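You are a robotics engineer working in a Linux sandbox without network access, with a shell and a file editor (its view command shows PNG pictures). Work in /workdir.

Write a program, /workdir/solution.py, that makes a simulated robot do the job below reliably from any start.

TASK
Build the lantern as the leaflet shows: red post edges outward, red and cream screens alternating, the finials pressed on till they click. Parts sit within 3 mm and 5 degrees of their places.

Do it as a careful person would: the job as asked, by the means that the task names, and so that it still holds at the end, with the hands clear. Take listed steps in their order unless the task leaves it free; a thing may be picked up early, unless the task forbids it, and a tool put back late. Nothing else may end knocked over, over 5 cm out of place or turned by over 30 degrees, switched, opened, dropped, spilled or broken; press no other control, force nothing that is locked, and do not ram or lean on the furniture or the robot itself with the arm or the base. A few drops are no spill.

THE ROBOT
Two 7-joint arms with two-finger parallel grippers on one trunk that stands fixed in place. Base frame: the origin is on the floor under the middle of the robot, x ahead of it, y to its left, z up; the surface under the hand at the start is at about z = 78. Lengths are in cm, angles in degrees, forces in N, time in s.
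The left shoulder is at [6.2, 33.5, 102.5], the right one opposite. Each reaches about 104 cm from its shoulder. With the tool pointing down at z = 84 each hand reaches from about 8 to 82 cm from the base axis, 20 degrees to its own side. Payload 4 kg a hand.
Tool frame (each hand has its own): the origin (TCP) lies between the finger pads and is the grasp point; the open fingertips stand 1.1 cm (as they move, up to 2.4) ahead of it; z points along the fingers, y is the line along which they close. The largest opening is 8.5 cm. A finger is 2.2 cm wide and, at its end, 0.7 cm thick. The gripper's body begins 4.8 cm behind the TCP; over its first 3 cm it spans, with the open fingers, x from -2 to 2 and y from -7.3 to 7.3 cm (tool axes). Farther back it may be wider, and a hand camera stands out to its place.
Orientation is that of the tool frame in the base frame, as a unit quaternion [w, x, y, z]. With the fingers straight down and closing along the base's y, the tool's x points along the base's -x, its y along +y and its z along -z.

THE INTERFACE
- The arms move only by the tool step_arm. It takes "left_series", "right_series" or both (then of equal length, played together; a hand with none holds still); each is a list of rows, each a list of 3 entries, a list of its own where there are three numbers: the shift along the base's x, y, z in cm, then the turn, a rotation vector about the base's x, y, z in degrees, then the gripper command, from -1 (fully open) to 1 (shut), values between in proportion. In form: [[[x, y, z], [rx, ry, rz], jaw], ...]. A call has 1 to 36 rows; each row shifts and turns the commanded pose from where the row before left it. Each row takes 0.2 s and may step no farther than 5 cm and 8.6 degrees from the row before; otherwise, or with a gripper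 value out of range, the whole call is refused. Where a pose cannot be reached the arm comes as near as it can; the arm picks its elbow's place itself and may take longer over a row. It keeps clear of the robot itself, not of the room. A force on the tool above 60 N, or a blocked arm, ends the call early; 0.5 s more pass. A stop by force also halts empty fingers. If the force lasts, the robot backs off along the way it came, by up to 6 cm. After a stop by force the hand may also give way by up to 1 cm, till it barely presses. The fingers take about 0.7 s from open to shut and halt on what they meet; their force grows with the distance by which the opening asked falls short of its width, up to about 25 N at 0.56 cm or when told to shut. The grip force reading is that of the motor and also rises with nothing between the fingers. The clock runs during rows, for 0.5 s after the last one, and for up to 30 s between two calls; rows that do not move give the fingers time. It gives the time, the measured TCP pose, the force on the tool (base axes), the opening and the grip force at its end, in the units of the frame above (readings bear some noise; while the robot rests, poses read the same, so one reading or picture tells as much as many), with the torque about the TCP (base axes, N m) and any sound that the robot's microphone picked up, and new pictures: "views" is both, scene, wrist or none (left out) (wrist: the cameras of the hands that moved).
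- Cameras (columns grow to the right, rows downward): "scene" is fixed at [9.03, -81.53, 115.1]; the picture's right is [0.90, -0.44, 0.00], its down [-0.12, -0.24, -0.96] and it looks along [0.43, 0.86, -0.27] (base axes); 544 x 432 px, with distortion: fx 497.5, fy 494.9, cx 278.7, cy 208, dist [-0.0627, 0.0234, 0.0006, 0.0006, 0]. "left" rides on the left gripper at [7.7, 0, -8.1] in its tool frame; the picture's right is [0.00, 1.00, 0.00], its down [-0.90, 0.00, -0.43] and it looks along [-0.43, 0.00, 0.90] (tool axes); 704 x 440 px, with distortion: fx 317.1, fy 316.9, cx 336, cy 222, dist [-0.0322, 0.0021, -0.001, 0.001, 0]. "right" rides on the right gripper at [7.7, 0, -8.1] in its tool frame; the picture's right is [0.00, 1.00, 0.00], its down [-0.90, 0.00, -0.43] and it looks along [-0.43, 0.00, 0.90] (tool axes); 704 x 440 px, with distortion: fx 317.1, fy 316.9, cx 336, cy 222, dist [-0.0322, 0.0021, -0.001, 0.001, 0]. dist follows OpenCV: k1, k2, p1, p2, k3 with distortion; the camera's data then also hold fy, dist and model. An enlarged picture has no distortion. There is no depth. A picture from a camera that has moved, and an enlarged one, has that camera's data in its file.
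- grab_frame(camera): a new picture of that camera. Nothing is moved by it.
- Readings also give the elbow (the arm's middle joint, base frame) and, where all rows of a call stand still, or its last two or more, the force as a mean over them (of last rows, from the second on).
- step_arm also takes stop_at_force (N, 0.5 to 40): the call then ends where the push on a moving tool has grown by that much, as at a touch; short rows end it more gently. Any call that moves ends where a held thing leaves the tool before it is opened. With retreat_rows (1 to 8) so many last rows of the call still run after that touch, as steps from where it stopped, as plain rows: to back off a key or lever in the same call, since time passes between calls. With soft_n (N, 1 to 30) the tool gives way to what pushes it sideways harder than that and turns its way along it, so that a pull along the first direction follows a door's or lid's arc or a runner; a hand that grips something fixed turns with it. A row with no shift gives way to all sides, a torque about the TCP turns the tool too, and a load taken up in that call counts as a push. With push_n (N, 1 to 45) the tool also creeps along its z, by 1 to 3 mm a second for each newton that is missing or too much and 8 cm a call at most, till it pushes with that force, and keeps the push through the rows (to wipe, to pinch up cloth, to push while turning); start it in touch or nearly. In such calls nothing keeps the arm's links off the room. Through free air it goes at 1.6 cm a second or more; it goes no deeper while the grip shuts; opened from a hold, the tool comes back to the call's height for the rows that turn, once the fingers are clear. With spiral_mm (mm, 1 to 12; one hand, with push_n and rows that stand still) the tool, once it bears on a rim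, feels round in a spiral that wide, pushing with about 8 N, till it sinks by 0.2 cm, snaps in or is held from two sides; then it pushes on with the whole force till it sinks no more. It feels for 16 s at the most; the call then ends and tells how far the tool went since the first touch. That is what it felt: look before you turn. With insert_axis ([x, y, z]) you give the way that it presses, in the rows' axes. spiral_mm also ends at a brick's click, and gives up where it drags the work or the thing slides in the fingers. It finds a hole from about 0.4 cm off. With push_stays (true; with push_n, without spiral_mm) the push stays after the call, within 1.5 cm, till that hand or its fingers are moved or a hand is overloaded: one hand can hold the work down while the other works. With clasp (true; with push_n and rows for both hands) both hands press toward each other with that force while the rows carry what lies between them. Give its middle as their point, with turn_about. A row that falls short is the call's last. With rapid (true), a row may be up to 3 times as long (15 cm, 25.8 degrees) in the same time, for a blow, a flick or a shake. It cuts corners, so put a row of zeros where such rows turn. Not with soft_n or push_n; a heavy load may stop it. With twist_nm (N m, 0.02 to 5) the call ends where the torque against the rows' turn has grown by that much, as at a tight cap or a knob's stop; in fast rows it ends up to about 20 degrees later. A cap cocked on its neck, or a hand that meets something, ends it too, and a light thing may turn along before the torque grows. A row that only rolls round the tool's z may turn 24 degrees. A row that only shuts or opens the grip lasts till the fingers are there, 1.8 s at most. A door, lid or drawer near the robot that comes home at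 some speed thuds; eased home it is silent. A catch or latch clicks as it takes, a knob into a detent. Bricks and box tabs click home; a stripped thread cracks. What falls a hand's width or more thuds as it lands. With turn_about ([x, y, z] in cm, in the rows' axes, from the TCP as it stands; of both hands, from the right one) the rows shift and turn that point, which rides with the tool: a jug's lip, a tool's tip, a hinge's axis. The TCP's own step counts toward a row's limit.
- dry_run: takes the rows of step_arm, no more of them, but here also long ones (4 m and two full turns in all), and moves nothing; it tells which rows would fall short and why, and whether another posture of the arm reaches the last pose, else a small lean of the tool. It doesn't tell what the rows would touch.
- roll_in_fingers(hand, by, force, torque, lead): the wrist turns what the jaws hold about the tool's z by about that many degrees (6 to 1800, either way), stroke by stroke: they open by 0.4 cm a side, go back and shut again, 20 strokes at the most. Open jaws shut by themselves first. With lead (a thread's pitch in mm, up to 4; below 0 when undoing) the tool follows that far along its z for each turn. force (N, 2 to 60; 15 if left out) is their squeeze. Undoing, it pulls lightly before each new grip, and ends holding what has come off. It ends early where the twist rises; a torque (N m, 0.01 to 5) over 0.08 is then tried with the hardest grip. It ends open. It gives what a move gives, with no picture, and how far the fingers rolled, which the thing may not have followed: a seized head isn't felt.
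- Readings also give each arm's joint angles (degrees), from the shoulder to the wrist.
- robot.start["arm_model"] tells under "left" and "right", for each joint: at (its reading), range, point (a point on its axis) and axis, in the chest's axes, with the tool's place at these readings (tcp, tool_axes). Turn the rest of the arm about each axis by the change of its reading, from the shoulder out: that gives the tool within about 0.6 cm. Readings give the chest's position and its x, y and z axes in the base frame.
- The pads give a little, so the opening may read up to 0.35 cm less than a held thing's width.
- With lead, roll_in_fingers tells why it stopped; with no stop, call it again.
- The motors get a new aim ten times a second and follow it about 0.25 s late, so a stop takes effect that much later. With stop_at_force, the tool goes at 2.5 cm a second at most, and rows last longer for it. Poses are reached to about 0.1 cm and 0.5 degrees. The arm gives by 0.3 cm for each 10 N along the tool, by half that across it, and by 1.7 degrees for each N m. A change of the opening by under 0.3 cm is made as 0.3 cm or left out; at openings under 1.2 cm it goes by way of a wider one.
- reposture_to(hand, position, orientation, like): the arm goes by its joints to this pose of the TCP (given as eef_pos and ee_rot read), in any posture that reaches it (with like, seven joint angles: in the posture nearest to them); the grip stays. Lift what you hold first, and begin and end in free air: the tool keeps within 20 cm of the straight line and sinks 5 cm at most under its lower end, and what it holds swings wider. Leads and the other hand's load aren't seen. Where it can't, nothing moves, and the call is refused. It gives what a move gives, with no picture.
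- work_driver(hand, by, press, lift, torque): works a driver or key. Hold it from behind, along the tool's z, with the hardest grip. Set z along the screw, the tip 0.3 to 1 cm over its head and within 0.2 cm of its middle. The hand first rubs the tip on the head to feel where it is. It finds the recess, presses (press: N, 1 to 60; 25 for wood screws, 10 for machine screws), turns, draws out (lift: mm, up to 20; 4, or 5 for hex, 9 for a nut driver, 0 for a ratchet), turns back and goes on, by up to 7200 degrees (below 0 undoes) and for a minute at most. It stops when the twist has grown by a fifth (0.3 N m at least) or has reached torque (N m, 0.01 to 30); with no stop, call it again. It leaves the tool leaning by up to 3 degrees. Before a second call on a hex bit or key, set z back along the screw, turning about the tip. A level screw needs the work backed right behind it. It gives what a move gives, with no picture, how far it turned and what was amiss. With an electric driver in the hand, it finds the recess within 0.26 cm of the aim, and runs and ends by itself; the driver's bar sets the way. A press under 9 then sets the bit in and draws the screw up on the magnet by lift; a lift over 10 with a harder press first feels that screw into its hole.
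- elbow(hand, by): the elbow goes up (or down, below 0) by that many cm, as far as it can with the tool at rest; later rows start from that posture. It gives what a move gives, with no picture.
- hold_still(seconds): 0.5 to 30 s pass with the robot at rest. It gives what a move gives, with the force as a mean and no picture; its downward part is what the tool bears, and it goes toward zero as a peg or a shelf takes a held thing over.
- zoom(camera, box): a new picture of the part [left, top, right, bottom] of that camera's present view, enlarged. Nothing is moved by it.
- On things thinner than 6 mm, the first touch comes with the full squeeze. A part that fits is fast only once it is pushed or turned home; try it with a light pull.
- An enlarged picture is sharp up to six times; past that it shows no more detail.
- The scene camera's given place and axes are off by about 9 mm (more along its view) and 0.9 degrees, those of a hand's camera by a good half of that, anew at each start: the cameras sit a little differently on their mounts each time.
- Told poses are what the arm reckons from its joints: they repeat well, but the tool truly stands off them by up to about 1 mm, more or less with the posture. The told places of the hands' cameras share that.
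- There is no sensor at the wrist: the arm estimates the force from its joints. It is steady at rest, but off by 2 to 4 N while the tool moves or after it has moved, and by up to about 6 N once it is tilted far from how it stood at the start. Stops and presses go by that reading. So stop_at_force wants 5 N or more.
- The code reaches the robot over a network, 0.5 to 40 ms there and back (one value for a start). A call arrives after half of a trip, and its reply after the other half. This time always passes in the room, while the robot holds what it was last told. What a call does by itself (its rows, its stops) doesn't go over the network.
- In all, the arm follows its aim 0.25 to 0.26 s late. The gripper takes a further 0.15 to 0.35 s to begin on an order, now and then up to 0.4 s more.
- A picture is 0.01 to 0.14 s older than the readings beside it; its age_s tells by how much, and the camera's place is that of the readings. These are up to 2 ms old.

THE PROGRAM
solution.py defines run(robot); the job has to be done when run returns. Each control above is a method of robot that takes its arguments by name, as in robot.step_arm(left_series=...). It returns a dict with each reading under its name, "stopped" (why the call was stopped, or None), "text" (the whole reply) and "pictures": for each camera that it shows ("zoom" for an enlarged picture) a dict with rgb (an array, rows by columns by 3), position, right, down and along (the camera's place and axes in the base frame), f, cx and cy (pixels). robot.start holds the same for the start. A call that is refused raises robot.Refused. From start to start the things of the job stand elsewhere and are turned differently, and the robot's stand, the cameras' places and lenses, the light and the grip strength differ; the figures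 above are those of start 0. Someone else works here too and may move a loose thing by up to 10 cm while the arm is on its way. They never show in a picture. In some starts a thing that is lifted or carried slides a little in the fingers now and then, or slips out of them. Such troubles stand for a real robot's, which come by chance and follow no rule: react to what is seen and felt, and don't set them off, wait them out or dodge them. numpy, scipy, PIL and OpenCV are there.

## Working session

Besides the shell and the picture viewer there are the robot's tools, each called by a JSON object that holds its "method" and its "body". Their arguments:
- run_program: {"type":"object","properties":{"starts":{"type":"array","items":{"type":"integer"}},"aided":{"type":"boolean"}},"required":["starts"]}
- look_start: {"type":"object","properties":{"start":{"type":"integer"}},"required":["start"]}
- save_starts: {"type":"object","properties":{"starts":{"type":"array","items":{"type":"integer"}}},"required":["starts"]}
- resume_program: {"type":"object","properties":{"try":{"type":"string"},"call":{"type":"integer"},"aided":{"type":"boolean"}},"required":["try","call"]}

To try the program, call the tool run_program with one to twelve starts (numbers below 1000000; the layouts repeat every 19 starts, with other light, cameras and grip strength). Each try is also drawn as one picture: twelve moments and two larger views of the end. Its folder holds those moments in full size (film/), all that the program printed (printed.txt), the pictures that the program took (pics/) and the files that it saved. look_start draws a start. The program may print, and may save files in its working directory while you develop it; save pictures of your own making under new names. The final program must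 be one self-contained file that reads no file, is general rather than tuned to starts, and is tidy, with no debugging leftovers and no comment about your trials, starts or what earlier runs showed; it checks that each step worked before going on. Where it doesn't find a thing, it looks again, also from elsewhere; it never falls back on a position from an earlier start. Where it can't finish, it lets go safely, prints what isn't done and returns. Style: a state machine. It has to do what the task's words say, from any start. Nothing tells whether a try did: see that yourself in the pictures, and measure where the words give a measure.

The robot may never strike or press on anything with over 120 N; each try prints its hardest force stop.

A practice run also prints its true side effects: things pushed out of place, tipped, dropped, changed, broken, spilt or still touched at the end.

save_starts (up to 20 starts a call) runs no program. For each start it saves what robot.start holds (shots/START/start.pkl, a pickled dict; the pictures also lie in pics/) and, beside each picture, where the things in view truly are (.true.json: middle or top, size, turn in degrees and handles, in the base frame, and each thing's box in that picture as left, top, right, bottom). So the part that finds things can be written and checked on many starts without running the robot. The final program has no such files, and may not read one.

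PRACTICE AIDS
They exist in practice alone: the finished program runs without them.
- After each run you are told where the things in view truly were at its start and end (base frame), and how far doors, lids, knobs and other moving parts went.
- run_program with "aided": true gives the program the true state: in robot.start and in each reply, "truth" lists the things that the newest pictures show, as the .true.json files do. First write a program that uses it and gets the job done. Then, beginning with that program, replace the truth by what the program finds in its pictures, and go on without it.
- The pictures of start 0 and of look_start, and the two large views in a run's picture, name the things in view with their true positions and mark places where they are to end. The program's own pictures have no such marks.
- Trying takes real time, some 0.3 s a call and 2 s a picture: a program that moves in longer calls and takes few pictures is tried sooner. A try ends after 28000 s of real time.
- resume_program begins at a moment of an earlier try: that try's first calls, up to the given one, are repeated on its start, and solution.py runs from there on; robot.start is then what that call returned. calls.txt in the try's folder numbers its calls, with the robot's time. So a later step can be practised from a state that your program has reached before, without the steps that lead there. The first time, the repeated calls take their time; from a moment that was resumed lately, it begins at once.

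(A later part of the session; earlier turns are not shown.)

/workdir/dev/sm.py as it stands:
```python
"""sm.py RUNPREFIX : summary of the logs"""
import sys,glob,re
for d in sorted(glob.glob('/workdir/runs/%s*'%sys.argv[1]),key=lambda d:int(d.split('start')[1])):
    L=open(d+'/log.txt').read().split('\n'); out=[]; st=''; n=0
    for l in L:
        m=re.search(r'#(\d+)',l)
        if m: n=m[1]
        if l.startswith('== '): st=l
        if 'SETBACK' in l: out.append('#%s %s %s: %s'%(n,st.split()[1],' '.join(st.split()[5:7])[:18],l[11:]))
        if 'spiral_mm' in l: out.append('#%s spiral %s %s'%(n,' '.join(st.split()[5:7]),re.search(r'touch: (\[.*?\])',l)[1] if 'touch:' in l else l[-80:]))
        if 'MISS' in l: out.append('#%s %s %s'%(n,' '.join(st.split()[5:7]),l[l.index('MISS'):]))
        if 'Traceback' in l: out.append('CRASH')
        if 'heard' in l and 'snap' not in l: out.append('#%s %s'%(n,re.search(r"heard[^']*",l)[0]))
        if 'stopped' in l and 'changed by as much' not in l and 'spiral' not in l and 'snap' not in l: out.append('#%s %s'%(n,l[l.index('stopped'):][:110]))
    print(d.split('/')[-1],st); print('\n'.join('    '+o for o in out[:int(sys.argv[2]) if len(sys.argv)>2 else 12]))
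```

{"method": "run_program", "body": {"starts": [11,12,16,17,20,21,22,23,24,25], "aided": true}}

```text
start 11: the program ran to its end; ended at 881 s after 601 calls; force stops 0; side effects: none; picture: runs/019_start11/film.png
truly, at the start (base frame, cm): lantern base middle [39.2, -9.1, 79.3], turned -171.0 degrees; battery candle middle [35.9, 5.4, 82.0], turned 93.0 degrees; top ring middle [40.1, -33.8, 80.5], turned -88.0 degrees; lantern post middle [48.0, 27.1, 86.7], turned -90.0 degrees; lantern screen middle [52.8, -38.4, 84.7], turned -88.0 degrees; lantern post middle [48.0, 20.1, 86.7], turned -90.0 degrees; lantern screen middle [52.4, -28.1, 84.7], turned -88.0 degrees; lantern post middle [48.0, 13.1, 86.7], turned -90.0 degrees; lantern screen middle [56.9, -27.9, 84.7], turned -88.0 degrees; lantern post middle [55.0, 27.1, 86.7], turned -90.0 degrees; lantern screen middle [57.3, -38.3, 84.7], turned -88.0 degrees; lantern post middle [55.0, 20.1, 86.7], turned -90.0 degrees; lantern screen middle [61.8, -38.1, 84.7], turned -88.0 degrees; lantern post middle [55.0, 13.1, 86.7], turned -90.0 degrees; lantern screen middle [61.4, -27.7, 84.7], turned -88.0 degrees; brass finial middle [31.4, 27.9, 79.7], turned -39.0 degrees
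truly, at the end (base frame, cm): lantern base middle [39.2, -9.1, 79.3], turned -171.0 degrees; battery candle middle [39.1, -9.2, 83.2], turned 102.0 degrees; top ring middle [39.3, -9.1, 93.2], turned -111.0 degrees; lantern post middle [47.0, -7.8, 87.1], turned 9.0 degrees; lantern screen middle [44.7, -4.7, 86.6], turned -51.0 degrees; lantern post middle [36.4, -16.4, 87.0], turned -111.0 degrees; lantern screen middle [45.7, -11.5, 86.6], turned -112.0 degrees; lantern post middle [44.1, -15.2, 87.0], turned -51.0 degrees; lantern screen middle [40.3, -15.9, 86.6], turned -171.0 degrees; lantern post middle [34.3, -2.9, 87.0], turned 129.0 degrees; lantern screen middle [38.2, -2.2, 86.6], turned -172.0 degrees; lantern post middle [42.1, -1.7, 87.0], turned 70.0 degrees; lantern screen middle [32.8, -6.5, 86.6], turned -112.0 degrees; lantern post middle [31.4, -10.2, 87.1], turned -171.0 degrees; lantern screen middle [33.8, -13.4, 86.6], turned -51.0 degrees; brass finial middle [42.1, -1.6, 95.0], turned 82.0 degrees
press: the finial did not click
the lantern is built

start 12: the program ran to its end; ended at 846 s after 555 calls; force stops 0; side effects: none; picture: runs/019_start12/film.png
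truly, at the start (base frame, cm): lantern base middle [43.0, -1.4, 79.3], turned -91.0 degrees; battery candle middle [32.0, 22.4, 82.8], turned -45.0 degrees; top ring middle [39.4, -25.2, 80.5], turned -90.0 degrees; lantern post middle [48.0, 32.1, 86.7], turned -90.0 degrees; lantern screen middle [51.9, -30.4, 84.7], turned -90.0 degrees; lantern post middle [48.0, 25.1, 86.7], turned -90.0 degrees; lantern screen middle [51.8, -20.0, 84.7], turned -90.0 degrees; lantern post middle [48.0, 18.1, 86.7], turned -90.0 degrees; lantern screen middle [56.3, -19.9, 84.7], turned -90.0 degrees; lantern post middle [55.0, 32.1, 86.7], turned -90.0 degrees; lantern screen middle [56.4, -30.3, 84.7], turned -90.0 degrees; lantern post middle [55.0, 25.1, 86.7], turned -90.0 degrees; lantern screen middle [60.9, -30.3, 84.7], turned -90.0 degrees; lantern post middle [55.0, 18.1, 86.7], turned -90.0 degrees; lantern screen middle [60.8, -19.9, 84.7], turned -90.0 degrees; brass finial middle [34.5, 32.3, 79.7], turned 169.0 degrees
truly, at the end (base frame, cm): lantern base middle [43.0, -1.4, 79.3], turned -91.0 degrees; battery candle middle [42.9, -1.4, 83.2], turned -46.0 degrees; top ring middle [43.0, -1.3, 93.2], turned -91.0 degrees; lantern post middle [49.9, 2.5, 87.0], turned 29.0 degrees; lantern screen middle [46.6, 4.6, 86.6], turned -31.0 degrees; lantern post middle [42.9, -9.2, 87.0], turned -91.0 degrees; lantern screen middle [50.0, -1.4, 86.6], turned -91.0 degrees; lantern post middle [49.8, -5.4, 87.0], turned -31.0 degrees; lantern screen middle [46.4, -7.4, 86.6], turned -151.0 degrees; lantern post middle [36.3, 2.7, 87.0], turned 149.0 degrees; lantern screen middle [39.7, 4.7, 86.6], turned -151.0 degrees; lantern post middle [43.2, 6.5, 87.0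], turned 89.0 degrees; lantern screen middle [36.1, -1.2, 86.6], turned -91.0 degrees; lantern post middle [36.2, -5.2, 87.0], turned -151.0 degrees; lantern screen middle [39.5, -7.3, 86.6], turned -31.0 degrees; brass finial middle [36.0, -5.2, 95.1], turned 162.0 degrees
take: the finial lies otherwise than it seemed
take: the finial is not where it was
choose: no finial can be taken
choose: no finial can be taken
choose: no finial can be taken
choose: no finial can be taken
choose: no finial can be taken
choose: no finial can be taken
choose: no finial can be taken
not done: finial not in place, finial not pressed home, finial not pressed home, finial not pressed home, finial not pressed home, finial not pressed home

start 16: the program ran to its end; ended at 981 s after 639 calls; force stops 0; side effects: none; picture: runs/019_start16/film.png
truly, at the start (base frame, cm): lantern base middle [48.1, -2.1, 79.3], turned -179.0 degrees; battery candle middle [32.1, 18.7, 82.8], turned 37.0 degrees; top ring middle [38.8, -30.0, 80.5], turned -89.0 degrees; lantern post middle [48.0, 32.1, 86.7], turned -90.0 degrees; lantern screen middle [51.4, -34.8, 84.7], turned -89.0 degrees; lantern post middle [48.0, 25.1, 86.7], turned -90.0 degrees; lantern screen middle [51.2, -24.4, 84.7], turned -89.0 degrees; lantern post middle [48.0, 18.1, 86.7], turned -90.0 degrees; lantern screen middle [55.7, -24.3, 84.7], turned -89.0 degrees; lantern post middle [55.0, 32.1, 86.7], turned -90.0 degrees; lantern screen middle [55.9, -34.7, 84.7], turned -89.0 degrees; lantern post middle [55.0, 25.1, 86.7], turned -90.0 degrees; lantern screen middle [60.4, -34.6, 84.7], turned -89.0 degrees; lantern post middle [55.0, 18.1, 86.7], turned -90.0 degrees; lantern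 screen middle [60.2, -24.2, 84.7], turned -89.0 degrees; brass finial middle [32.2, 28.5, 79.7], turned 87.0 degrees
truly, at the end (base frame, cm): lantern base middle [48.1, -2.1, 79.3], turned -179.0 degrees; battery candle middle [48.0, -2.1, 83.2], turned 53.0 degrees; top ring middle [48.1, -2.0, 93.2], turned -59.0 degrees; lantern post middle [44.3, -8.9, 87.0], turned -120.0 degrees; lantern screen middle [54.1, 1.5, 86.6], turned -59.0 degrees; lantern post middle [56.0, -1.9, 87.0], turned 1.0 degrees; lantern screen middle [48.1, 4.9, 86.6], turned -179.0 degrees; lantern post middle [52.2, -8.8, 87.0], turned -59.0 degrees; lantern post middle [44.1, 4.7, 87.0], turned 120.0 degrees; lantern screen middle [54.2, -5.5, 86.6], turned -119.0 degrees; lantern post middle [40.2, -2.2, 87.0], turned -179.0 degrees; lantern screen middle [48.3, -9.0, 86.6], turned -179.0 degrees; lantern post middle [52.0, 4.8, 87.0], turned 61.0 degrees; lantern screen middle [42.1, -5.6, 86.6], turned -59.0 degrees; brass finial middle [40.1, -2.2, 95.0], turned -163.0 degrees; brass finial middle [44.0, 4.8, 95.0], turned -75.0 degrees
relay: the part slipped out of the fingers
carry: the part slipped out of the fingers
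the lantern is built

start 17: the program ran to its end; ended at 594 s after 481 calls; force stops 0; side effects: none; picture: runs/019_start17/film.png
truly, at the start (base frame, cm): lantern base middle [46.8, -6.9, 79.3], turned 93.0 degrees; battery candle middle [37.7, 3.0, 80.0], turned -178.0 degrees; top ring middle [38.9, -32.8, 80.5], turned -89.0 degrees; lantern post middle [48.0, 27.1, 86.7], turned -90.0 degrees; lantern screen middle [51.5, -37.7, 84.7], turned -89.0 degrees; lantern post middle [48.0, 20.1, 86.7], turned -90.0 degrees; lantern screen middle [51.3, -27.3, 84.7], turned -89.0 degrees; lantern post middle [48.0, 13.1, 86.7], turned -90.0 degrees; lantern screen middle [55.8, -27.3, 84.7], turned -89.0 degrees; lantern post middle [55.0, 27.1, 86.7], turned -90.0 degrees; lantern screen middle [56.0, -37.7, 84.7], turned -89.0 degrees; lantern post middle [55.0, 20.1, 86.7], turned -90.0 degrees; lantern screen middle [60.5, -37.6, 84.7], turned -89.0 degrees; lantern post middle [55.0, 13.1, 86.7], turned -90.0 degrees; lantern screen middle [60.3, -27.2, 84.7], turned -89.0 degrees; brass finial middle [36.0, 30.0, 79.7], turned -69.0 degrees
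truly, at the end (base frame, cm): lantern base middle [46.8, -6.9, 79.3], turned 93.0 degrees; battery candle middle [46.9, -6.8, 83.2], turned -168.0 degrees; top ring middle [38.9, -32.8, 80.5], turned -89.0 degrees; lantern post middle [40.2, -11.2, 87.0], turned -147.0 degrees; lantern screen middle [51.5, -37.7, 84.7], turned -89.0 degrees; lantern post middle [47.2, -14.7, 87.0], turned -87.0 degrees; lantern screen middle [51.3, -27.3, 84.7], turned -89.0 degrees; lantern post middle [53.8, -10.4, 87.0], turned -27.0 degrees; lantern screen middle [55.8, -27.3, 84.7], turned -89.0 degrees; lantern post middle [55.0, 27.1, 86.7], turned -90.0 degrees; lantern screen middle [56.0, -37.7, 84.7], turned -89.0 degrees; lantern post middle [61.5, 18.9, 79.0], turned -5.0 degrees; lantern screen middle [60.5, -37.6, 84.7], turned -89.0 degrees; lantern post middle [53.3, -2.5, 87.0], turned 34.0 degrees; lantern screen middle [60.3, -27.2, 84.7], turned -89.0 degrees; brass finial middle [36.0, 30.0, 79.7], turned -69.0 degrees
insert: the post does not go in
insert: the post does not go in
insert: the post does not go in
insert: the post does not go in
insert: the post does not go in
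insert: the post does not go in
insert: the post does not go in
not done: post not in place, post not in place, red screen not in place, red screen not in place, red screen not in place, cream screen not in place, cream screen not in place, cream screen not in place, ring not in place, finial not in place, finial not in place, finial not in place, finial not in place, finial not in place, finial not in place

start 20: the program ran to its end; ended at 886 s after 585 calls; force stops 0; side effects: none; picture: runs/019_start20/film.png
truly, at the start (base frame, cm): lantern base middle [52.5, -8.2, 79.3], turned 178.0 degrees; battery candle middle [37.8, 14.6, 82.8], turned -31.0 degrees; top ring middle [45.1, -33.3, 80.5], turned -93.0 degrees; lantern post middle [56.3, 28.2, 86.7], turned -100.0 degrees; lantern screen middle [57.3, -39.3, 84.7], turned -93.0 degrees; lantern post middle [55.1, 21.3, 86.7], turned -100.0 degrees; lantern screen middle [57.9, -28.9, 84.7], turned -93.0 degrees; lantern post middle [53.9, 14.4, 86.7], turned -100.0 degrees; lantern screen middle [62.4, -29.1, 84.7], turned -93.0 degrees; lantern post middle [63.2, 27.0, 86.7], turned -100.0 degrees; lantern screen middle [61.8, -39.5, 84.7], turned -93.0 degrees; lantern post middle [62.0, 20.1, 86.7], turned -100.0 degrees; lantern screen middle [66.3, -39.8, 84.7], turned -93.0 degrees; lantern post middle [60.8, 13.2, 86.7], turned -100.0 degrees; lantern screen middle [66.9, -29.4, 84.7], turned -93.0 degrees; brass finial middle [51.3, 26.9, 79.7], turned -92.0 degrees
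truly, at the end (base frame, cm): lantern base middle [50.0, -5.2, 79.3], turned 178.0 degrees; battery candle middle [50.1, -5.2, 83.2], turned -121.0 degrees; top ring middle [50.0, -5.1, 93.2], turned -122.0 degrees; lantern post middle [45.8, -11.8, 87.0], turned -123.0 degrees; lantern screen middle [56.2, -1.9, 86.6], turned -62.0 degrees; lantern post middle [57.9, -5.5, 87.0], turned -2.0 degrees; lantern screen middle [50.4, 1.7, 86.6], turned 178.0 degrees; lantern post middle [53.7, -12.1, 87.0], turned -62.0 degrees; lantern screen middle [44.3, -1.4, 86.6], turned -122.0 degrees; lantern post middle [46.4, 1.8, 87.0], turned 118.0 degrees; lantern screen middle [56.0, -8.8, 86.6], turned -122.0 degrees; lantern post middle [42.2, -4.8, 87.0], turned 178.0 degrees; lantern screen middle [49.8, -12.1, 86.6], turned 178.0 degrees; lantern post middle [54.3, 1.5, 87.0], turned 58.0 degrees; lantern screen middle [43.9, -8.3, 86.6], turned -63.0 degrees; brass finial middle [54.3, 1.6, 95.0], turned -122.0 degrees
the lantern is built

start 21: the program ran to its end; ended at 1082 s after 612 calls; force stops 0; side effects: none; picture: runs/019_start21/film.png
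truly, at the start (base frame, cm): lantern base middle [41.6, -2.2, 79.3], turned 87.0 degrees; battery candle middle [42.4, 17.0, 82.8], turned -156.0 degrees; top ring middle [39.3, -26.0, 80.5], turned -92.0 degrees; lantern post middle [48.0, 32.1, 86.7], turned -90.0 degrees; lantern screen middle [51.7, -31.5, 84.7], turned -92.0 degrees; lantern post middle [48.0, 25.1, 86.7], turned -90.0 degrees; lantern screen middle [52.0, -21.1, 84.7], turned -92.0 degrees; lantern post middle [48.0, 18.1, 86.7], turned -90.0 degrees; lantern screen middle [56.5, -21.2, 84.7], turned -92.0 degrees; lantern post middle [55.0, 32.1, 86.7], turned -90.0 degrees; lantern screen middle [56.2, -31.6, 84.7], turned -92.0 degrees; lantern post middle [55.0, 25.1, 86.7], turned -90.0 degrees; lantern screen middle [60.7, -31.7, 84.7], turned -92.0 degrees; lantern post middle [55.0, 18.1, 86.7], turned -90.0 degrees; lantern screen middle [61.0, -21.3, 84.7], turned -92.0 degrees; brass finial middle [34.0, 33.5, 80.0], turned -90.0 degrees
truly, at the end (base frame, cm): lantern base middle [41.6, -2.3, 79.3], turned 87.0 degrees; battery candle middle [41.5, -2.3, 83.2], turned -159.0 degrees; top ring middle [39.4, -26.0, 80.5], turned -92.0 degrees; lantern post middle [48.6, 1.3, 87.0], turned 27.0 degrees; lantern screen middle [45.4, 3.5, 86.6], turned -34.0 degrees; lantern post middle [41.1, -10.1, 87.0], turned -92.0 degrees; lantern screen middle [48.5, -2.6, 86.6], turned -92.0 degrees; lantern post middle [48.2, -6.6, 87.0], turned -33.0 degrees; lantern screen middle [44.8, -8.4, 86.6], turned -153.0 degrees; lantern post middle [35.0, 2.1, 87.0], turned 147.0 degrees; lantern screen middle [38.5, 4.0, 86.6], turned -154.0 degrees; lantern post middle [42.0, 5.6,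 87.0], turned 86.0 degrees; lantern screen middle [34.6, -1.8, 86.6], turned -94.0 degrees; lantern post middle [34.5, -5.8, 87.0], turned -153.0 degrees; lantern screen middle [57.3, -11.8, 79.7], turned -7.0 degrees; brass finial middle [34.0, 33.5, 80.0], turned -90.0 degrees
insert: the cream screen does not go in
insert: the cream screen does not go in
insert: the cream screen does not go in
insert: the cream screen does not go in
insert: the cream screen does not go in
insert: the cream screen does not go in
insert: the cream screen does not go in
not done: cream screen not in place, ring not in place, finial not in place, finial not in place, finial not in place, finial not in place, finial not in place, finial not in place

start 22: the program ran to its end; ended at 476 s after 607 calls; force stops 0; side effects: none; picture: runs/019_start22/film.png
truly, at the start (base frame, cm): lantern base middle [51.7, -0.9, 79.3], turned -95.0 degrees; battery candle middle [41.9, 21.9, 82.8], turned 146.0 degrees; top ring middle [40.1, -29.2, 80.5], turned -88.0 degrees; lantern post middle [48.0, 32.1, 86.7], turned -90.0 degrees; lantern screen middle [52.8, -33.9, 84.7], turned -88.0 degrees; lantern post middle [48.0, 25.1, 86.7], turned -90.0 degrees; lantern screen middle [52.4, -23.5, 84.7], turned -88.0 degrees; lantern post middle [48.0, 18.1, 86.7], turned -90.0 degrees; lantern screen middle [56.9, -23.3, 84.7], turned -88.0 degrees; lantern post middle [55.0, 32.1, 86.7], turned -90.0 degrees; lantern screen middle [57.3, -33.7, 84.7], turned -88.0 degrees; lantern post middle [55.0, 25.1, 86.7], turned -90.0 degrees; lantern screen middle [61.8, -33.6, 84.7], turned -88.0 degrees; lantern post middle [55.0, 18.1, 86.7], turned -90.0 degrees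; lantern screen middle [61.4, -23.2, 84.7], turned -88.0 degrees; brass finial middle [33.8, 31.6, 79.7], turned -128.0 degrees
truly, at the end (base frame, cm): lantern base middle [51.7, -0.9, 79.3], turned -95.0 degrees; battery candle middle [41.9, 21.9, 82.8], turned 146.0 degrees; top ring middle [40.1, -29.2, 80.5], turned -88.0 degrees; lantern post middle [48.0, 32.1, 86.7], turned -90.0 degrees; lantern screen middle [52.8, -33.9, 84.7], turned -88.0 degrees; lantern post middle [48.0, 25.1, 86.7], turned -90.0 degrees; lantern screen middle [52.4, -23.5, 84.7], turned -88.0 degrees; lantern post middle [48.0, 18.1, 86.7], turned -90.0 degrees; lantern screen middle [56.9, -23.3, 84.7], turned -88.0 degrees; lantern post middle [55.0, 32.1, 86.7], turned -90.0 degrees; lantern screen middle [57.3, -33.7, 84.7], turned -88.0 degrees; lantern post middle [55.0, 25.1, 86.7], turned -90.0 degrees; lantern screen middle [61.8, -33.6, 84.7], turned -88.0 degrees; lantern post middle [55.0, 18.1, 86.7], turned -90.0 degrees; lantern screen middle [61.4, -23.2, 84.7], turned -88.0 degrees; brass finial middle [33.8, 31.6, 79.7], turned -128.0 degrees
choose: no candle is to be seen
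choose: no candle is to be seen
choose: no candle is to be seen
choose: no candle is to be seen
choose: no candle is to be seen
choose: no candle is to be seen
choose: no candle is to be seen
not done: candle not in place, post not in place, post not in place, post not in place, post not in place, post not in place, post not in place, red screen not in place, red screen not in place, red screen not in place, cream screen not in place, cream screen not in place, cream screen not in place, ring not in place, finial not in place, finial not in place, finial not in place, finial not in place, finial not in place, finial not in place

start 23: the program ran to its end; ended at 873 s after 595 calls; force stops 0; side effects: none; picture: runs/019_start23/film.png
truly, at the start (base frame, cm): lantern base middle [47.3, -2.3, 79.3], turned 7.0 degrees; battery candle middle [41.2, 8.5, 80.6], turned 175.0 degrees; top ring middle [40.2, -25.5, 80.5], turned -94.0 degrees; lantern post middle [48.0, 32.1, 86.7], turned -90.0 degrees; lantern screen middle [52.3, -31.4, 84.7], turned -94.0 degrees; lantern post middle [48.0, 25.1, 86.7], turned -90.0 degrees; lantern screen middle [53.0, -21.1, 84.7], turned -94.0 degrees; lantern post middle [48.0, 18.1, 86.7], turned -90.0 degrees; lantern screen middle [57.5, -21.3, 84.7], turned -94.0 degrees; lantern post middle [55.0, 32.1, 86.7], turned -90.0 degrees; lantern screen middle [56.8, -31.7, 84.7], turned -94.0 degrees; lantern post middle [55.0, 25.1, 86.7], turned -90.0 degrees; lantern screen middle [61.3, -32.0, 84.7], turned -94.0 degrees; lantern post middle [55.0, 18.1, 86.7], turned -90.0 degrees; lantern screen middle [62.0, -21.6, 84.7], turned -94.0 degrees; brass finial middle [34.4, 35.7, 79.7], turned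 109.0 degrees
truly, at the end (base frame, cm): lantern base middle [47.3, -2.3, 79.3], turned 7.0 degrees; top ring middle [47.3, -2.2, 93.2], turned -113.0 degrees; lantern post middle [44.2, -9.5, 87.0], turned -113.0 degrees; lantern screen middle [52.8, 2.0, 86.6], turned -53.0 degrees; lantern post middle [55.1, -1.3, 87.0], turned 7.0 degrees; lantern screen middle [46.5, 4.6, 86.6], turned -173.0 degrees; lantern post middle [52.0, -8.5, 87.0], turned -53.0 degrees; lantern screen middle [40.9, 0.5, 86.6], turned -113.0 degrees; lantern post middle [42.5, 4.0, 87.0], turned 127.0 degrees; lantern screen middle [53.7, -4.9, 86.6], turned -113.0 degrees; lantern post middle [39.5, -3.2, 87.0], turned -173.0 degrees; lantern screen middle [48.2, -9.2, 86.6], turned -173.0 degrees; lantern post middle [50.4, 5.0, 87.0], turned 67.0 degrees; lantern screen middle [41.7, -6.4, 86.6], turned -53.0 degrees; brass finial middle [44.1, -9.6, 95.1], turned 97.0 degrees; brass finial middle [55.2, -1.2, 95.1], turned 37.0 degrees
take: the finial is not where it was
carry: reposture_to was refused: it found no way there; nothing moved
choose: no finial can be taken
choose: no finial can be taken
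choose: no finial can be taken
choose: no finial can be taken
choose: no finial can be taken
choose: no finial can be taken
choose: no finial can be taken
not done: finial not in place, finial not pressed home, finial not pressed home, finial not pressed home, finial not pressed home, finial not pressed home

start 24: the program ran to its end; ended at 880 s after 603 calls; force stops 0; side effects: none; picture: runs/019_start24/film.png
truly, at the start (base frame, cm): lantern base middle [44.8, -2.2, 79.3], turned -83.0 degrees; battery candle middle [35.7, 17.4, 82.8], turned 38.0 degrees; top ring middle [39.7, -28.1, 80.5], turned -85.0 degrees; lantern post middle [48.0, 32.2, 86.7], turned -90.0 degrees; lantern screen middle [52.6, -32.2, 84.7], turned -85.0 degrees; lantern post middle [48.0, 25.2, 86.7], turned -90.0 degrees; lantern screen middle [51.7, -21.8, 84.7], turned -85.0 degrees; lantern post middle [48.0, 18.2, 86.7], turned -90.0 degrees; lantern screen middle [56.2, -21.4, 84.7], turned -85.0 degrees; lantern post middle [55.0, 32.2, 86.7], turned -90.0 degrees; lantern screen middle [57.1, -31.8, 84.7], turned -85.0 degrees; lantern post middle [55.0, 25.2, 86.7], turned -90.0 degrees; lantern screen middle [61.6, -31.4, 84.7], turned -85.0 degrees; lantern post middle [55.0, 18.2, 86.7], turned -90.0 degrees; lantern screen middle [60.6, -21.0, 84.7], turned -85.0 degrees; brass finial middle [43.3, 35.4, 79.7], turned -49.0 degrees
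truly, at the end (base frame, cm): lantern base middle [44.8, -2.2, 79.3], turned -83.0 degrees; battery candle middle [44.7, -2.2, 83.2], turned 45.0 degrees; top ring middle [44.9, -2.2, 93.2], turned -84.0 degrees; lantern post middle [51.2, 2.5, 87.0], turned 36.0 degrees; lantern post middle [45.7, -10.0, 87.1], turned -83.0 degrees; lantern screen middle [47.6, 4.2, 86.6], turned -23.0 degrees; lantern post middle [52.0, -5.3, 87.0], turned -23.0 degrees; lantern screen middle [40.7, 3.3, 86.6], turned -143.0 degrees; lantern post middle [37.7, 0.9, 87.0], turned 156.0 degrees; lantern screen middle [49.0, -7.7, 86.6], turned -143.0 degrees; lantern post middle [43.9, 5.6, 87.1], turned 97.0 degrees; lantern screen middle [42.1, -8.6, 86.6], turned -24.0 degrees; lantern post middle [38.5, -6.9, 87.0], turned -144.0 degrees; lantern screen middle [38.0, -3.0, 86.6], turned -83.0 degrees; brass finial middle [37.5, 1.0, 95.0], turned 67.0 degrees; brass finial middle [52.2, -5.4, 95.0], turned -174.0 degrees
the lantern is built

start 25: the program ran to its end; ended at 403 s after 328 calls; force stops 0; side effects: none; picture: runs/019_start25/film.png
truly, at the start (base frame, cm): lantern base middle [50.1, -6.9, 79.3], turned -89.0 degrees; battery candle middle [28.9, 5.6, 82.0], turned -28.0 degrees; top ring middle [34.4, -34.2, 80.5], turned -92.0 degrees; lantern post middle [43.0, 27.1, 86.7], turned -90.0 degrees; lantern screen middle [46.7, -39.7, 84.7], turned -92.0 degrees; lantern post middle [43.0, 20.1, 86.7], turned -90.0 degrees; lantern screen middle [47.0, -29.3, 84.7], turned -92.0 degrees; lantern post middle [43.0, 13.1, 86.7], turned -90.0 degrees; lantern screen middle [51.5, -29.5, 84.7], turned -92.0 degrees; lantern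 post middle [50.0, 27.1, 86.7], turned -90.0 degrees; lantern screen middle [51.2, -39.9, 84.7], turned -92.0 degrees; lantern post middle [50.0, 20.1, 86.7], turned -90.0 degrees; lantern screen middle [55.7, -40.0, 84.7], turned -92.0 degrees; lantern post middle [50.0, 13.1, 86.7], turned -90.0 degrees; lantern screen middle [56.0, -29.6, 84.7], turned -92.0 degrees; brass finial middle [38.7, 27.1, 79.7], turned 40.0 degrees
truly, at the end (base frame, cm): lantern base middle [49.3, -6.1, 79.3], turned -90.0 degrees; battery candle middle [28.6, 12.0, 80.8], turned 0.0 degrees; top ring middle [34.4, -34.2, 80.5], turned -92.0 degrees; lantern post middle [43.0, 27.1, 86.7], turned -90.0 degrees; lantern screen middle [46.7, -39.7, 84.7], turned -92.0 degrees; lantern post middle [43.0, 20.1, 86.7], turned -90.0 degrees; lantern screen middle [47.0, -29.3, 84.7], turned -92.0 degrees; lantern post middle [43.0, 13.1, 86.7], turned -90.0 degrees; lantern screen middle [51.5, -29.5, 84.7], turned -92.0 degrees; lantern post middle [50.0, 27.1, 86.7], turned -90.0 degrees; lantern screen middle [51.2, -39.9, 84.7], turned -92.0 degrees; lantern post middle [50.0, 20.1, 86.7], turned -90.0 degrees; lantern screen middle [55.7, -40.0, 84.7], turned -92.0 degrees; lantern post middle [50.0, 13.1, 86.7], turned -90.0 degrees; lantern screen middle [56.0, -29.6, 84.7], turned -92.0 degrees; brass finial middle [38.7, 27.1, 79.7], turned 40.0 degrees
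take: the part slipped out of the fingers
insert: the candle does not go in
insert: the candle does not go in
insert: the candle does not go in
insert: the candle does not go in
insert: the candle does not go in
insert: the candle does not go in
not done: candle not in place, post not in place, post not in place, post not in place, post not in place, post not in place, post not in place, red screen not in place, red screen not in place, red screen not in place, cream screen not in place, cream screen not in place, cream screen not in place, ring not in place, finial not in place, finial not in place, finial not in place, finial not in place, finial not in place, finial not in place
```

```bash
cd /workdir; python3 dev/sm.py 019 14 | cut -c1-170; cat dev/lg.sh; cat dev/replay.py
```

```text
019_start11 == FINISH #597 t874 real1315  
    #153 post@0 MISS 1 sunk 0.00 askew False
    #162 post@0 MISS 2 sunk -0.01 askew False
    #576 PRESS finial@-120: the finial did not click
019_start12 == FINISH #551 t827 real1311 finial@120 
    #393 TAKE finial@-120 FINIAL: the finial lies otherwise than it seemed
    #501 TAKE finial@60 FINIAL: the finial is not where it was
    #537 CHOOSE finial@120: no finial can be taken
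    #541 CHOOSE finial@120: no finial can be taken
    #543 CHOOSE finial@120: no finial can be taken
    #545 CHOOSE finial@120: no finial can be taken
    #547 CHOOSE finial@120: no finial can be taken
    #549 CHOOSE finial@120: no finial can be taken
    #551 CHOOSE finial@120: no finial can be taken
019_start16 == FINISH #635 t975 real1481  
    #263 red screen@-90 MISS 1 sunk 0.51 askew False
    #315 cream screen@-30 MISS 1 sunk 0.48 askew False
    #345 cream screen@-150 MISS 1 sunk 0.27 askew False
    #354 cream screen@-150 MISS 2 sunk 0.27 askew False
    #474 heard: thud
    #474 stopped in row 31 (left hand): the held thing left the tool; the commanded pose is now the measured one']
    #474 RELAY finial@60: the part slipped out of the fingers
    #520 heard: thud
    #520 stopped in row 6 (left hand): the held thing left the tool; the commanded pose is now the measured one']
    #520 CARRY finial@180: the part slipped out of the fingers
019_start17 == FINISH #475 t584 real1009 post@120 
    #111 post@0 MISS 1 sunk 0.03 askew False
    #120 post@0 MISS 2 sunk 0.02 askew False
    #129 post@0 MISS 3 sunk 0.04 askew False
    #138 post@0 MISS 4 sunk 0.05 askew False
    #169 post@-60 MISS 1 sunk -0.29 askew False
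    #243 post@120 MISS 1 sunk 0.00 askew True
    #253 post@120 MISS 2 sunk 0.00 askew True
    #262 post@120 MISS 3 sunk 0.55 askew True
    #271 post@120 MISS 4 sunk 0.56 askew True
    #281 post@120 MISS 5 sunk 0.56 askew True
    #290 post@120 MISS 6 sunk 0.54 askew True
    #299 post@120 MISS 7 sunk 0.56 askew True
    #308 post@120 MISS 8 sunk 0.54 askew True
    #317 post@120 MISS 9 sunk 0.55 askew True
019_start20 == FINISH #581 t880 real1391  
    #375 ring@0 MISS 1 sunk 0.05 askew False
019_start21 == FINISH #603 t1066 real1587 cream screen@-150 
    #342 cream screen@-150 MISS 1 sunk 1.38 askew False
    #351 cream screen@-150 MISS 2 sunk 0.76 askew False
    #360 cream screen@-150 MISS 3 sunk 0.14 askew False
    #369 cream screen@-150 MISS 4 sunk -0.37 askew False
    #378 cream screen@-150 MISS 5 sunk -0.88 askew False
    #389 cream screen@-150 MISS 6 sunk -0.88 askew True
    #401 cream screen@-150 MISS 7 sunk -0.88 askew True
    #413 cream screen@-150 MISS 8 sunk -0.88 askew True
    #424 cream screen@-150 MISS 9 sunk -0.88 askew True
    #435 cream screen@-150 MISS 10 sunk -0.88 askew True
    #446 cream screen@-150 MISS 11 sunk -0.88 askew True
    #457 cream screen@-150 MISS 12 sunk -0.88 askew True
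    #469 cream screen@-150 MISS 13 sunk -0.88 askew True
    #480 cream screen@-150 MISS 14 sunk -0.88 askew True
019_start22 == FINISH #603 t470 real914 candle@0 
    #187 CHOOSE candle@0: no candle is to be seen
    #256 CHOOSE candle@0: no candle is to be seen
    #326 CHOOSE candle@0: no candle is to be seen
    #396 CHOOSE candle@0: no candle is to be seen
    #466 CHOOSE candle@0: no candle is to be seen
    #535 CHOOSE candle@0: no candle is to be seen
    #603 CHOOSE candle@0: no candle is to be seen
019_start23 == FINISH #591 t854 real1291 finial@120 
    #240 red screen@30 MISS 1 sunk 0.03 askew False
    #249 red screen@30 MISS 2 sunk -0.00 askew False
    #280 red screen@150 MISS 1 sunk 0.03 askew False
    #382 cream screen@-150 MISS 1 sunk 0.06 askew False
    #391 cream screen@-150 MISS 2 sunk -0.00 askew False
    #432 TAKE finial@-60 FINIAL: the finial is not where it was
    #502 CARRY finial@-120: reposture_to was refused: it found no way there; nothing moved
    #577 CHOOSE finial@120: no finial can be taken
    #581 CHOOSE finial@120: no finial can be taken
    #583 CHOOSE finial@120: no finial can be taken
    #585 CHOOSE finial@120: no finial can be taken
    #587 CHOOSE finial@120: no finial can be taken
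    #589 CHOOSE finial@120: no finial can be taken
    #591 CHOOSE finial@120: no finial can be taken
019_start24 == FINISH #599 t871 real1251  

019_start25 == FINISH #319 t387 real614 candle@0 
    #59 stopped in row 3 (left hand): the held thing left the tool; the commanded pose is now the measured one']
    #98 candle@0 MISS 1 sunk -0.62 askew False
    #107 candle@0 MISS 2 sunk -0.58 askew False
    #116 candle@0 MISS 3 sunk -0.60 askew False
    #125 candle@0 MISS 4 sunk -0.60 askew False
    #134 candle@0 MISS 5 sunk -0.59 askew False
    #144 candle@0 MISS 6 sunk -0.59 askew True
    #154 candle@0 MISS 7 sunk -0.59 askew True
    #164 candle@0 MISS 8 sunk -0.59 askew True
    #173 candle@0 MISS 9 sunk -0.12 askew True
    #183 candle@0 MISS 10 sunk -0.12 askew True
    #192 candle@0 MISS 11 sunk -0.12 askew True
    #202 candle@0 MISS 12 sunk -0.12 askew True
    #212 candle@0 MISS 13 sunk -0.12 askew True
#!/bin/bash
# lg.sh RUN FROM TO : log lines between calls
awk -v a=$2 -v b=$3 '{ if (match($0,/#[0-9]+/)) n=substr($0,RSTART+1,RLENGTH-1)+0; if (n>=a && n<=b) print }' /workdir/runs/$1/log.txt | grep -v "grab_frame\|zoom$" | sed -e "s/\[\"stopped in row \([0-9]*\).*the force on the tool changed.*/STOP\1/" -e "s/{'stop_at_force': \([0-9.]*\)}/f\1/" -e 's/array//g' -e 's/np\.//g' | cut -c1-${4:-200}
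"""replay.py RUN FROM TO [k] : replays a recorded run offline from the last saved state before call FROM; draws all fits made between calls FROM..TO"""
import sys,glob,pickle,os,numpy as np
from PIL import Image
exec(open('/workdir/dev/vl.py').read())
exec(compile(open('/workdir/src/z_debug.py').read(),'z_debug','exec'))
def load(d):
    f=open('/workdir/runs/%s/rec.pkl'%d,'rb'); start=pickle.load(f); calls={}; states=[]; n=0
    while True:
        try: r=pickle.load(f)
        except Exception: break
        if r[0]=='state': states.append(r[1:])
        elif r[0]=='resume': n=r[1]; calls[n]=('x',{},r[2][0]); states.append((n,r[2][1]))
        else: n+=1; calls[n]=r
    return start,calls,states
class End(BaseException): pass
class Fake:
    class Refused(Exception): pass
    def __init__(s,d,start,calls,last): s.d,s.start,s.calls,s.last=d,start,calls,last
    def __getattr__(s,name):
        def f(**a):
            n=_D.n
            if n>s.last or n not in s.calls: raise End
            nm,_,r=s.calls[n]
            if nm!=name: print('DIVERGED at',n,name,'vs',nm); raise End
            if isinstance(r,str): raise s.Refused(r)
            r=dict(r); r['pictures']={k:dict(v,rgb=cv2.imdecode(np.frombuffer(v['rgb'],'uint8'),1)) for k,v in r['pictures'].items()}
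            return r
        return f
def job_at(d,n,last=1e9):
    start,calls,states=load(d); robot=Fake(d,start,calls,last); ok=[s for s in states if s[0]<=n]
    if not ok: _D.n=0; job=Job(robot); st=State.SURVEY
    else:
        _D.n,blob=ok[-1]; job=Job.__new__(Job); job.rig=Rig(robot)
        job.rig.reading=[calls[k][2] for k in sorted(calls) if k<=_D.n and isinstance(calls[k][2],dict) and 'clock' in calls[k][2]][-1]; st=_restore(job,blob)
    _D.job=job; return job,st
def replay(d,a,b):
    job,st=job_at(d,a,b); out=[]
    _D.hook=lambda t,s,views,others: out.append((_D.n,t,s,views,others)) if _D.n>=a else None
    first=Job.survey
    if st is not State.SURVEY:
        def once(self): Job.survey=first; return st
        Job.survey=once
    try: job.run()
    except End: pass
    return job,out
_D.log=open('/tmp/replay.txt','w')
if __name__=='__main__' and len(sys.argv)>3 and sys.argv[0].endswith('replay.py'):
    job,out=replay(sys.argv[1],int(sys.argv[2]),int(sys.argv[3])); ims=[];labels=[]
    pick=eval(sys.argv[4]) if len(sys.argv)>4 else None
    for i,(n,t,s,views,others) in enumerate(out):
        print(i,n,_nm(t),round(s,2),_ps(t.pose))
        if pick is None or i in pick:
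            for v in views[-2:]: ims.append(draw(v,[t],others)); labels.append('%d #%d %s %.2f'%(i,n,_nm(t),s))
    sheet(ims[:8],2,labels=labels)
_cache={}
def rec(d):
    if d not in _cache: _cache.clear(); _cache[d]=load(d)
    return _cache[d]
def reading_at(d,n):
    start,calls,_=rec(d); return ([start]+[calls[k][2] for k in sorted(calls) if k<=n and isinstance(calls[k][2],dict) and 'clock' in calls[k][2]])[-1]
def state_at(d,n):
    start,calls,states=rec(d); job=Job.__new__(Job); job.rig=Rig(Fake(d,start,calls,0)); job.rig.reading=reading_at(d,n)
    _restore(job,[s for s in states if s[0]<=n][-1][1]); _D.job=job; return job
def view_at(job,d,n):
    name,a,r=rec(d)[1][n]; keep=job.rig.reading; job.rig.reading=reading_at(d,n); p=list(r['pictures'].values())[0]
    v=job.arms[a['camera']].view_of(dict(p,rgb=cv2.imdecode(np.frombuffer(p['rgb'],'uint8'),1))); job.rig.reading=keep; v.side=a['camera']; v.n=n; v.truth=r.get('truth'); return v
def pics_after(job,d,n):
    """the pictures taken after call n up to the next move"""
    calls=rec(d)[1]; out=[]; n+=1
    while n in calls and calls[n][0] in ('grab_frame','zoom'): out.append(view_at(job,d,n)); n+=1
    return out
def aligns(d,kind=''):
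    return [(int(m[1]),m[2]) for m in re.finditer(r'== ALIGN #(\d+) \S+ \S+ (.*?) *\n',open('/workdir/runs/%s/log.txt'%d).read()) if kind in m[2]]
def true_of(thing,views):
    key={'CANDLE':'candle','FINIAL':'finial','POST':'post','SCREEN':'screen','RING':'ring','BASE':'base'}[_nm(thing)]
    m={'POST':thing.pose@[-.13,0,6.25],'FINIAL':thing.pose@[0,0,1.235]}.get(_nm(thing),thing.middle)
    c=[a for v in views for a in (v.truth or []) if key in a['name']]
    if not c: return None,None
    a=min(c,key=lambda a:norm(np.array(a['centre'])-m)); d=np.array(a['centre'])-m
    return (d,a) if norm(d)<3 else (None,None)
def event(path):
    d,n,name,blob,reading,pics=pickle.load(open(path,'rb')); job=Job.__new__(Job); job.rig=Rig.__new__(Rig); job.rig.reading=reading; _restore(job,blob); _D.job=job; job.arm=job.carrier()
    own=[];aside=[]
    for nm,a,r in pics:
        p=list(r['pictures'].values())[0]; v=job.arms[a['camera']].view_of(dict(p,rgb=cv2.imdecode(np.frombuffer(p['rgb'],'uint8'),1))); v.truth=r.get('truth')
        if a['camera']==job.arm.side:
            if not aside: own.append(v)
        elif nm=='zoom' and not aside: aside.append(v)
    return job,own,aside
```

```bash
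cd /workdir; grep -n "identify" runs/019_start22/log.txt | head -12 | cut -c1-200; bash dev/lg.sh 019_start22 20 70 170 | head -70; ls runs/019_start22/pics | head -40 | tr '\n' ' '
```

```text
44:      identify [0.83, 0.21, 0.22, 0.25] None
46:      identify [0.12, 0.37, 0.43, 0.12] None
48:      identify [0.17, 0.08, 0.09, 0.07] None
50:      identify [0.16, 0.1, 0.14, 0.19] None
54:      identify [0.81, 0.24, 0.2, 0.27] None
56:      identify [0.29, 0.45, 0.44, 0.14] None
58:      identify [0.04, 0.06, 0.08, 0.21] None
62:      identify [0.25, 0.41, 0.39, 0.29] None
64:      identify [] None
66:      identify [0.08, 0.15, 0.1, 0.04] None
68:      identify [0.16, 0.19, 0.18, 0.31] None
72:      identify [0.7, 0.25, 0.18, 0.28] None
  #21 t34 step r 14  [37.25, -23.78, 103.53] F [1.2, -0.4, 0.4] o 8.53 
      spot_tray [0.88] (True, 'SCREEN_TRAY [ 40.16 -29.23  78.  ] az2 ln0.0 ')
      spot_tray [0.88] (True, 'SCREEN_TRAY [ 40.16 -29.23  78.  ] az2 ln0.0 ')
      spot_racked [0.79, 0.87, 0.88, 0.79, 0.87, 0.83] [('red', 2), ('cream', 2), ('cream', 2), ('red', 2), ('red', 2), ('cream', 2)]
      calibrate [0.79, 0.87, 0.88, 0.79, 0.87, 0.83] ('mount', ([ 0.49, -0.35, -0.63]), ([0.13, 0.37, 0.06]), 'wood', ([137.54, 117.98,  64.32], dtype=float32))
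      refit_base [0.87] (True, 'BASE [51.75 -1.05 80.7 ] az25 ln0.0 ERR[ 0.05 -0.15  0.05] tyaw-95.0 ttilt0')
  #24 t44 step r 7  [39.03, -41.04, 110.51] F [-1.1, 1.1, -0.9] o 8.53 
  #26 t46 step l 8  [39.5, 20.85, 103.41] F [-0.3, 0.0, 0.2] o 8.53 
  #29 t50 step l 14  [49.8, 19.02, 103.43] F [-0.4, 1.0, -0.7] o 8.53 
  #32 t53 step l 14  [51.67, 29.3, 103.39] F [-0.5, -0.8, -1.2] o 8.53 
  #35 t56 step l 14  [41.4, 31.16, 103.39] F [1.0, 0.6, -1.1] o 8.53 
      spot_tray [0.94] (True, 'POST_TRAY [51.5  24.98 78.  ] az0 ln0.0 ')
      spot_tray [0.94] (True, 'POST_TRAY [51.5  24.98 78.  ] az0 ln0.0 ')
      spot_racked [0.77, 0.41, 0.75, 0.47, 0.78, 0.46, 0.76, 0.44] [(None, -91), (None, -91), (None, -90), (None, -90), (None, -90), (None, -90)]
      calibrate [0.77, 0.41, 0.75, 0.47, 0.78, 0.46, 0.76, 0.44] ('mount', ([-0.1 ,  0.03,  0.6 ]), ([ 0.27,  0.2 , -0.07]), 'wood', ([143.02, 128.33,  75.33], dtype=floa
      refit_base [0.73] (True, 'BASE [51.78 -0.91 80.7 ] az26 ln0.0 ERR[ 0.08 -0.01  0.05] tyaw-95.0 ttilt0')
  #38 t73 step r 31  [42.55, -29.04, 108.23] F [-2.1, -0.3, -1.1] o 8.53 
  #40 t75 step l 6  [37.91, 22.44, 104.43] F [0.7, 2.3, -1.4] o 8.53 
      identify [0.83, 0.21, 0.22, 0.25] None
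      identify [0.12, 0.37, 0.43, 0.12] None
      identify [0.17, 0.08, 0.09, 0.07] None
      identify [0.16, 0.1, 0.14, 0.19] None
  #47 t79 step l 6  [50.97, 24.49, 104.35] F [-0.9, 0.7, -0.3] o 8.53 
      identify [0.81, 0.24, 0.2, 0.27] None
      identify [0.29, 0.45, 0.44, 0.14] None
      identify [0.04, 0.06, 0.08, 0.21] None
  #53 t83 step l 8  [38.0, 5.46, 104.41] F [0.0, 0.2, 0.4] o 8.53 
      identify [0.25, 0.41, 0.39, 0.29] None
      identify [] None
      identify [0.08, 0.15, 0.1, 0.04] None
      identify [0.16, 0.19, 0.18, 0.31] None
  #60 t88 step l 11  [38.88, 39.53, 104.36] F [0.5, -1.0, -0.1] o 8.53 
      identify [0.7, 0.25, 0.18, 0.28] None
      identify [0.17, 0.13, 0.14, 0.11] None
      identify [0.21, 0.09, 0.12, 0.15] None
      identify [0.16, 0.33, 0.44, 0.15] None
  #67 t92 step l 11  [55.0, 7.52, 104.33] F [-1.9, 0.9, -1.5] o 8.53 
      identify [0.61, 0.32, 0.28, 0.34] None
000_left.json 000_left.png 000_right.json 000_right.png 000_scene.json 000_scene.png 006_right.json 006_right.png 009_left.json 009_left.png 015_right.json 015_right.png 018_right.json 018_right.png 022_right.json 022_right.png 025_right.json 025_right.png 031_left.json 031_left.png 035_left.json 035_left.png 038_left.json 038_left.png 042_left.json 042_left.png 049_left.json 049_left.png 050_zoom.json 050_zoom.png 051_zoom.json 051_zoom.png 052_zoom.json 052_zoom.png 053_zoom.json 053_zoom.png 057_left.json 057_left.png 058_zoom.json 058_zoom.png 
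```

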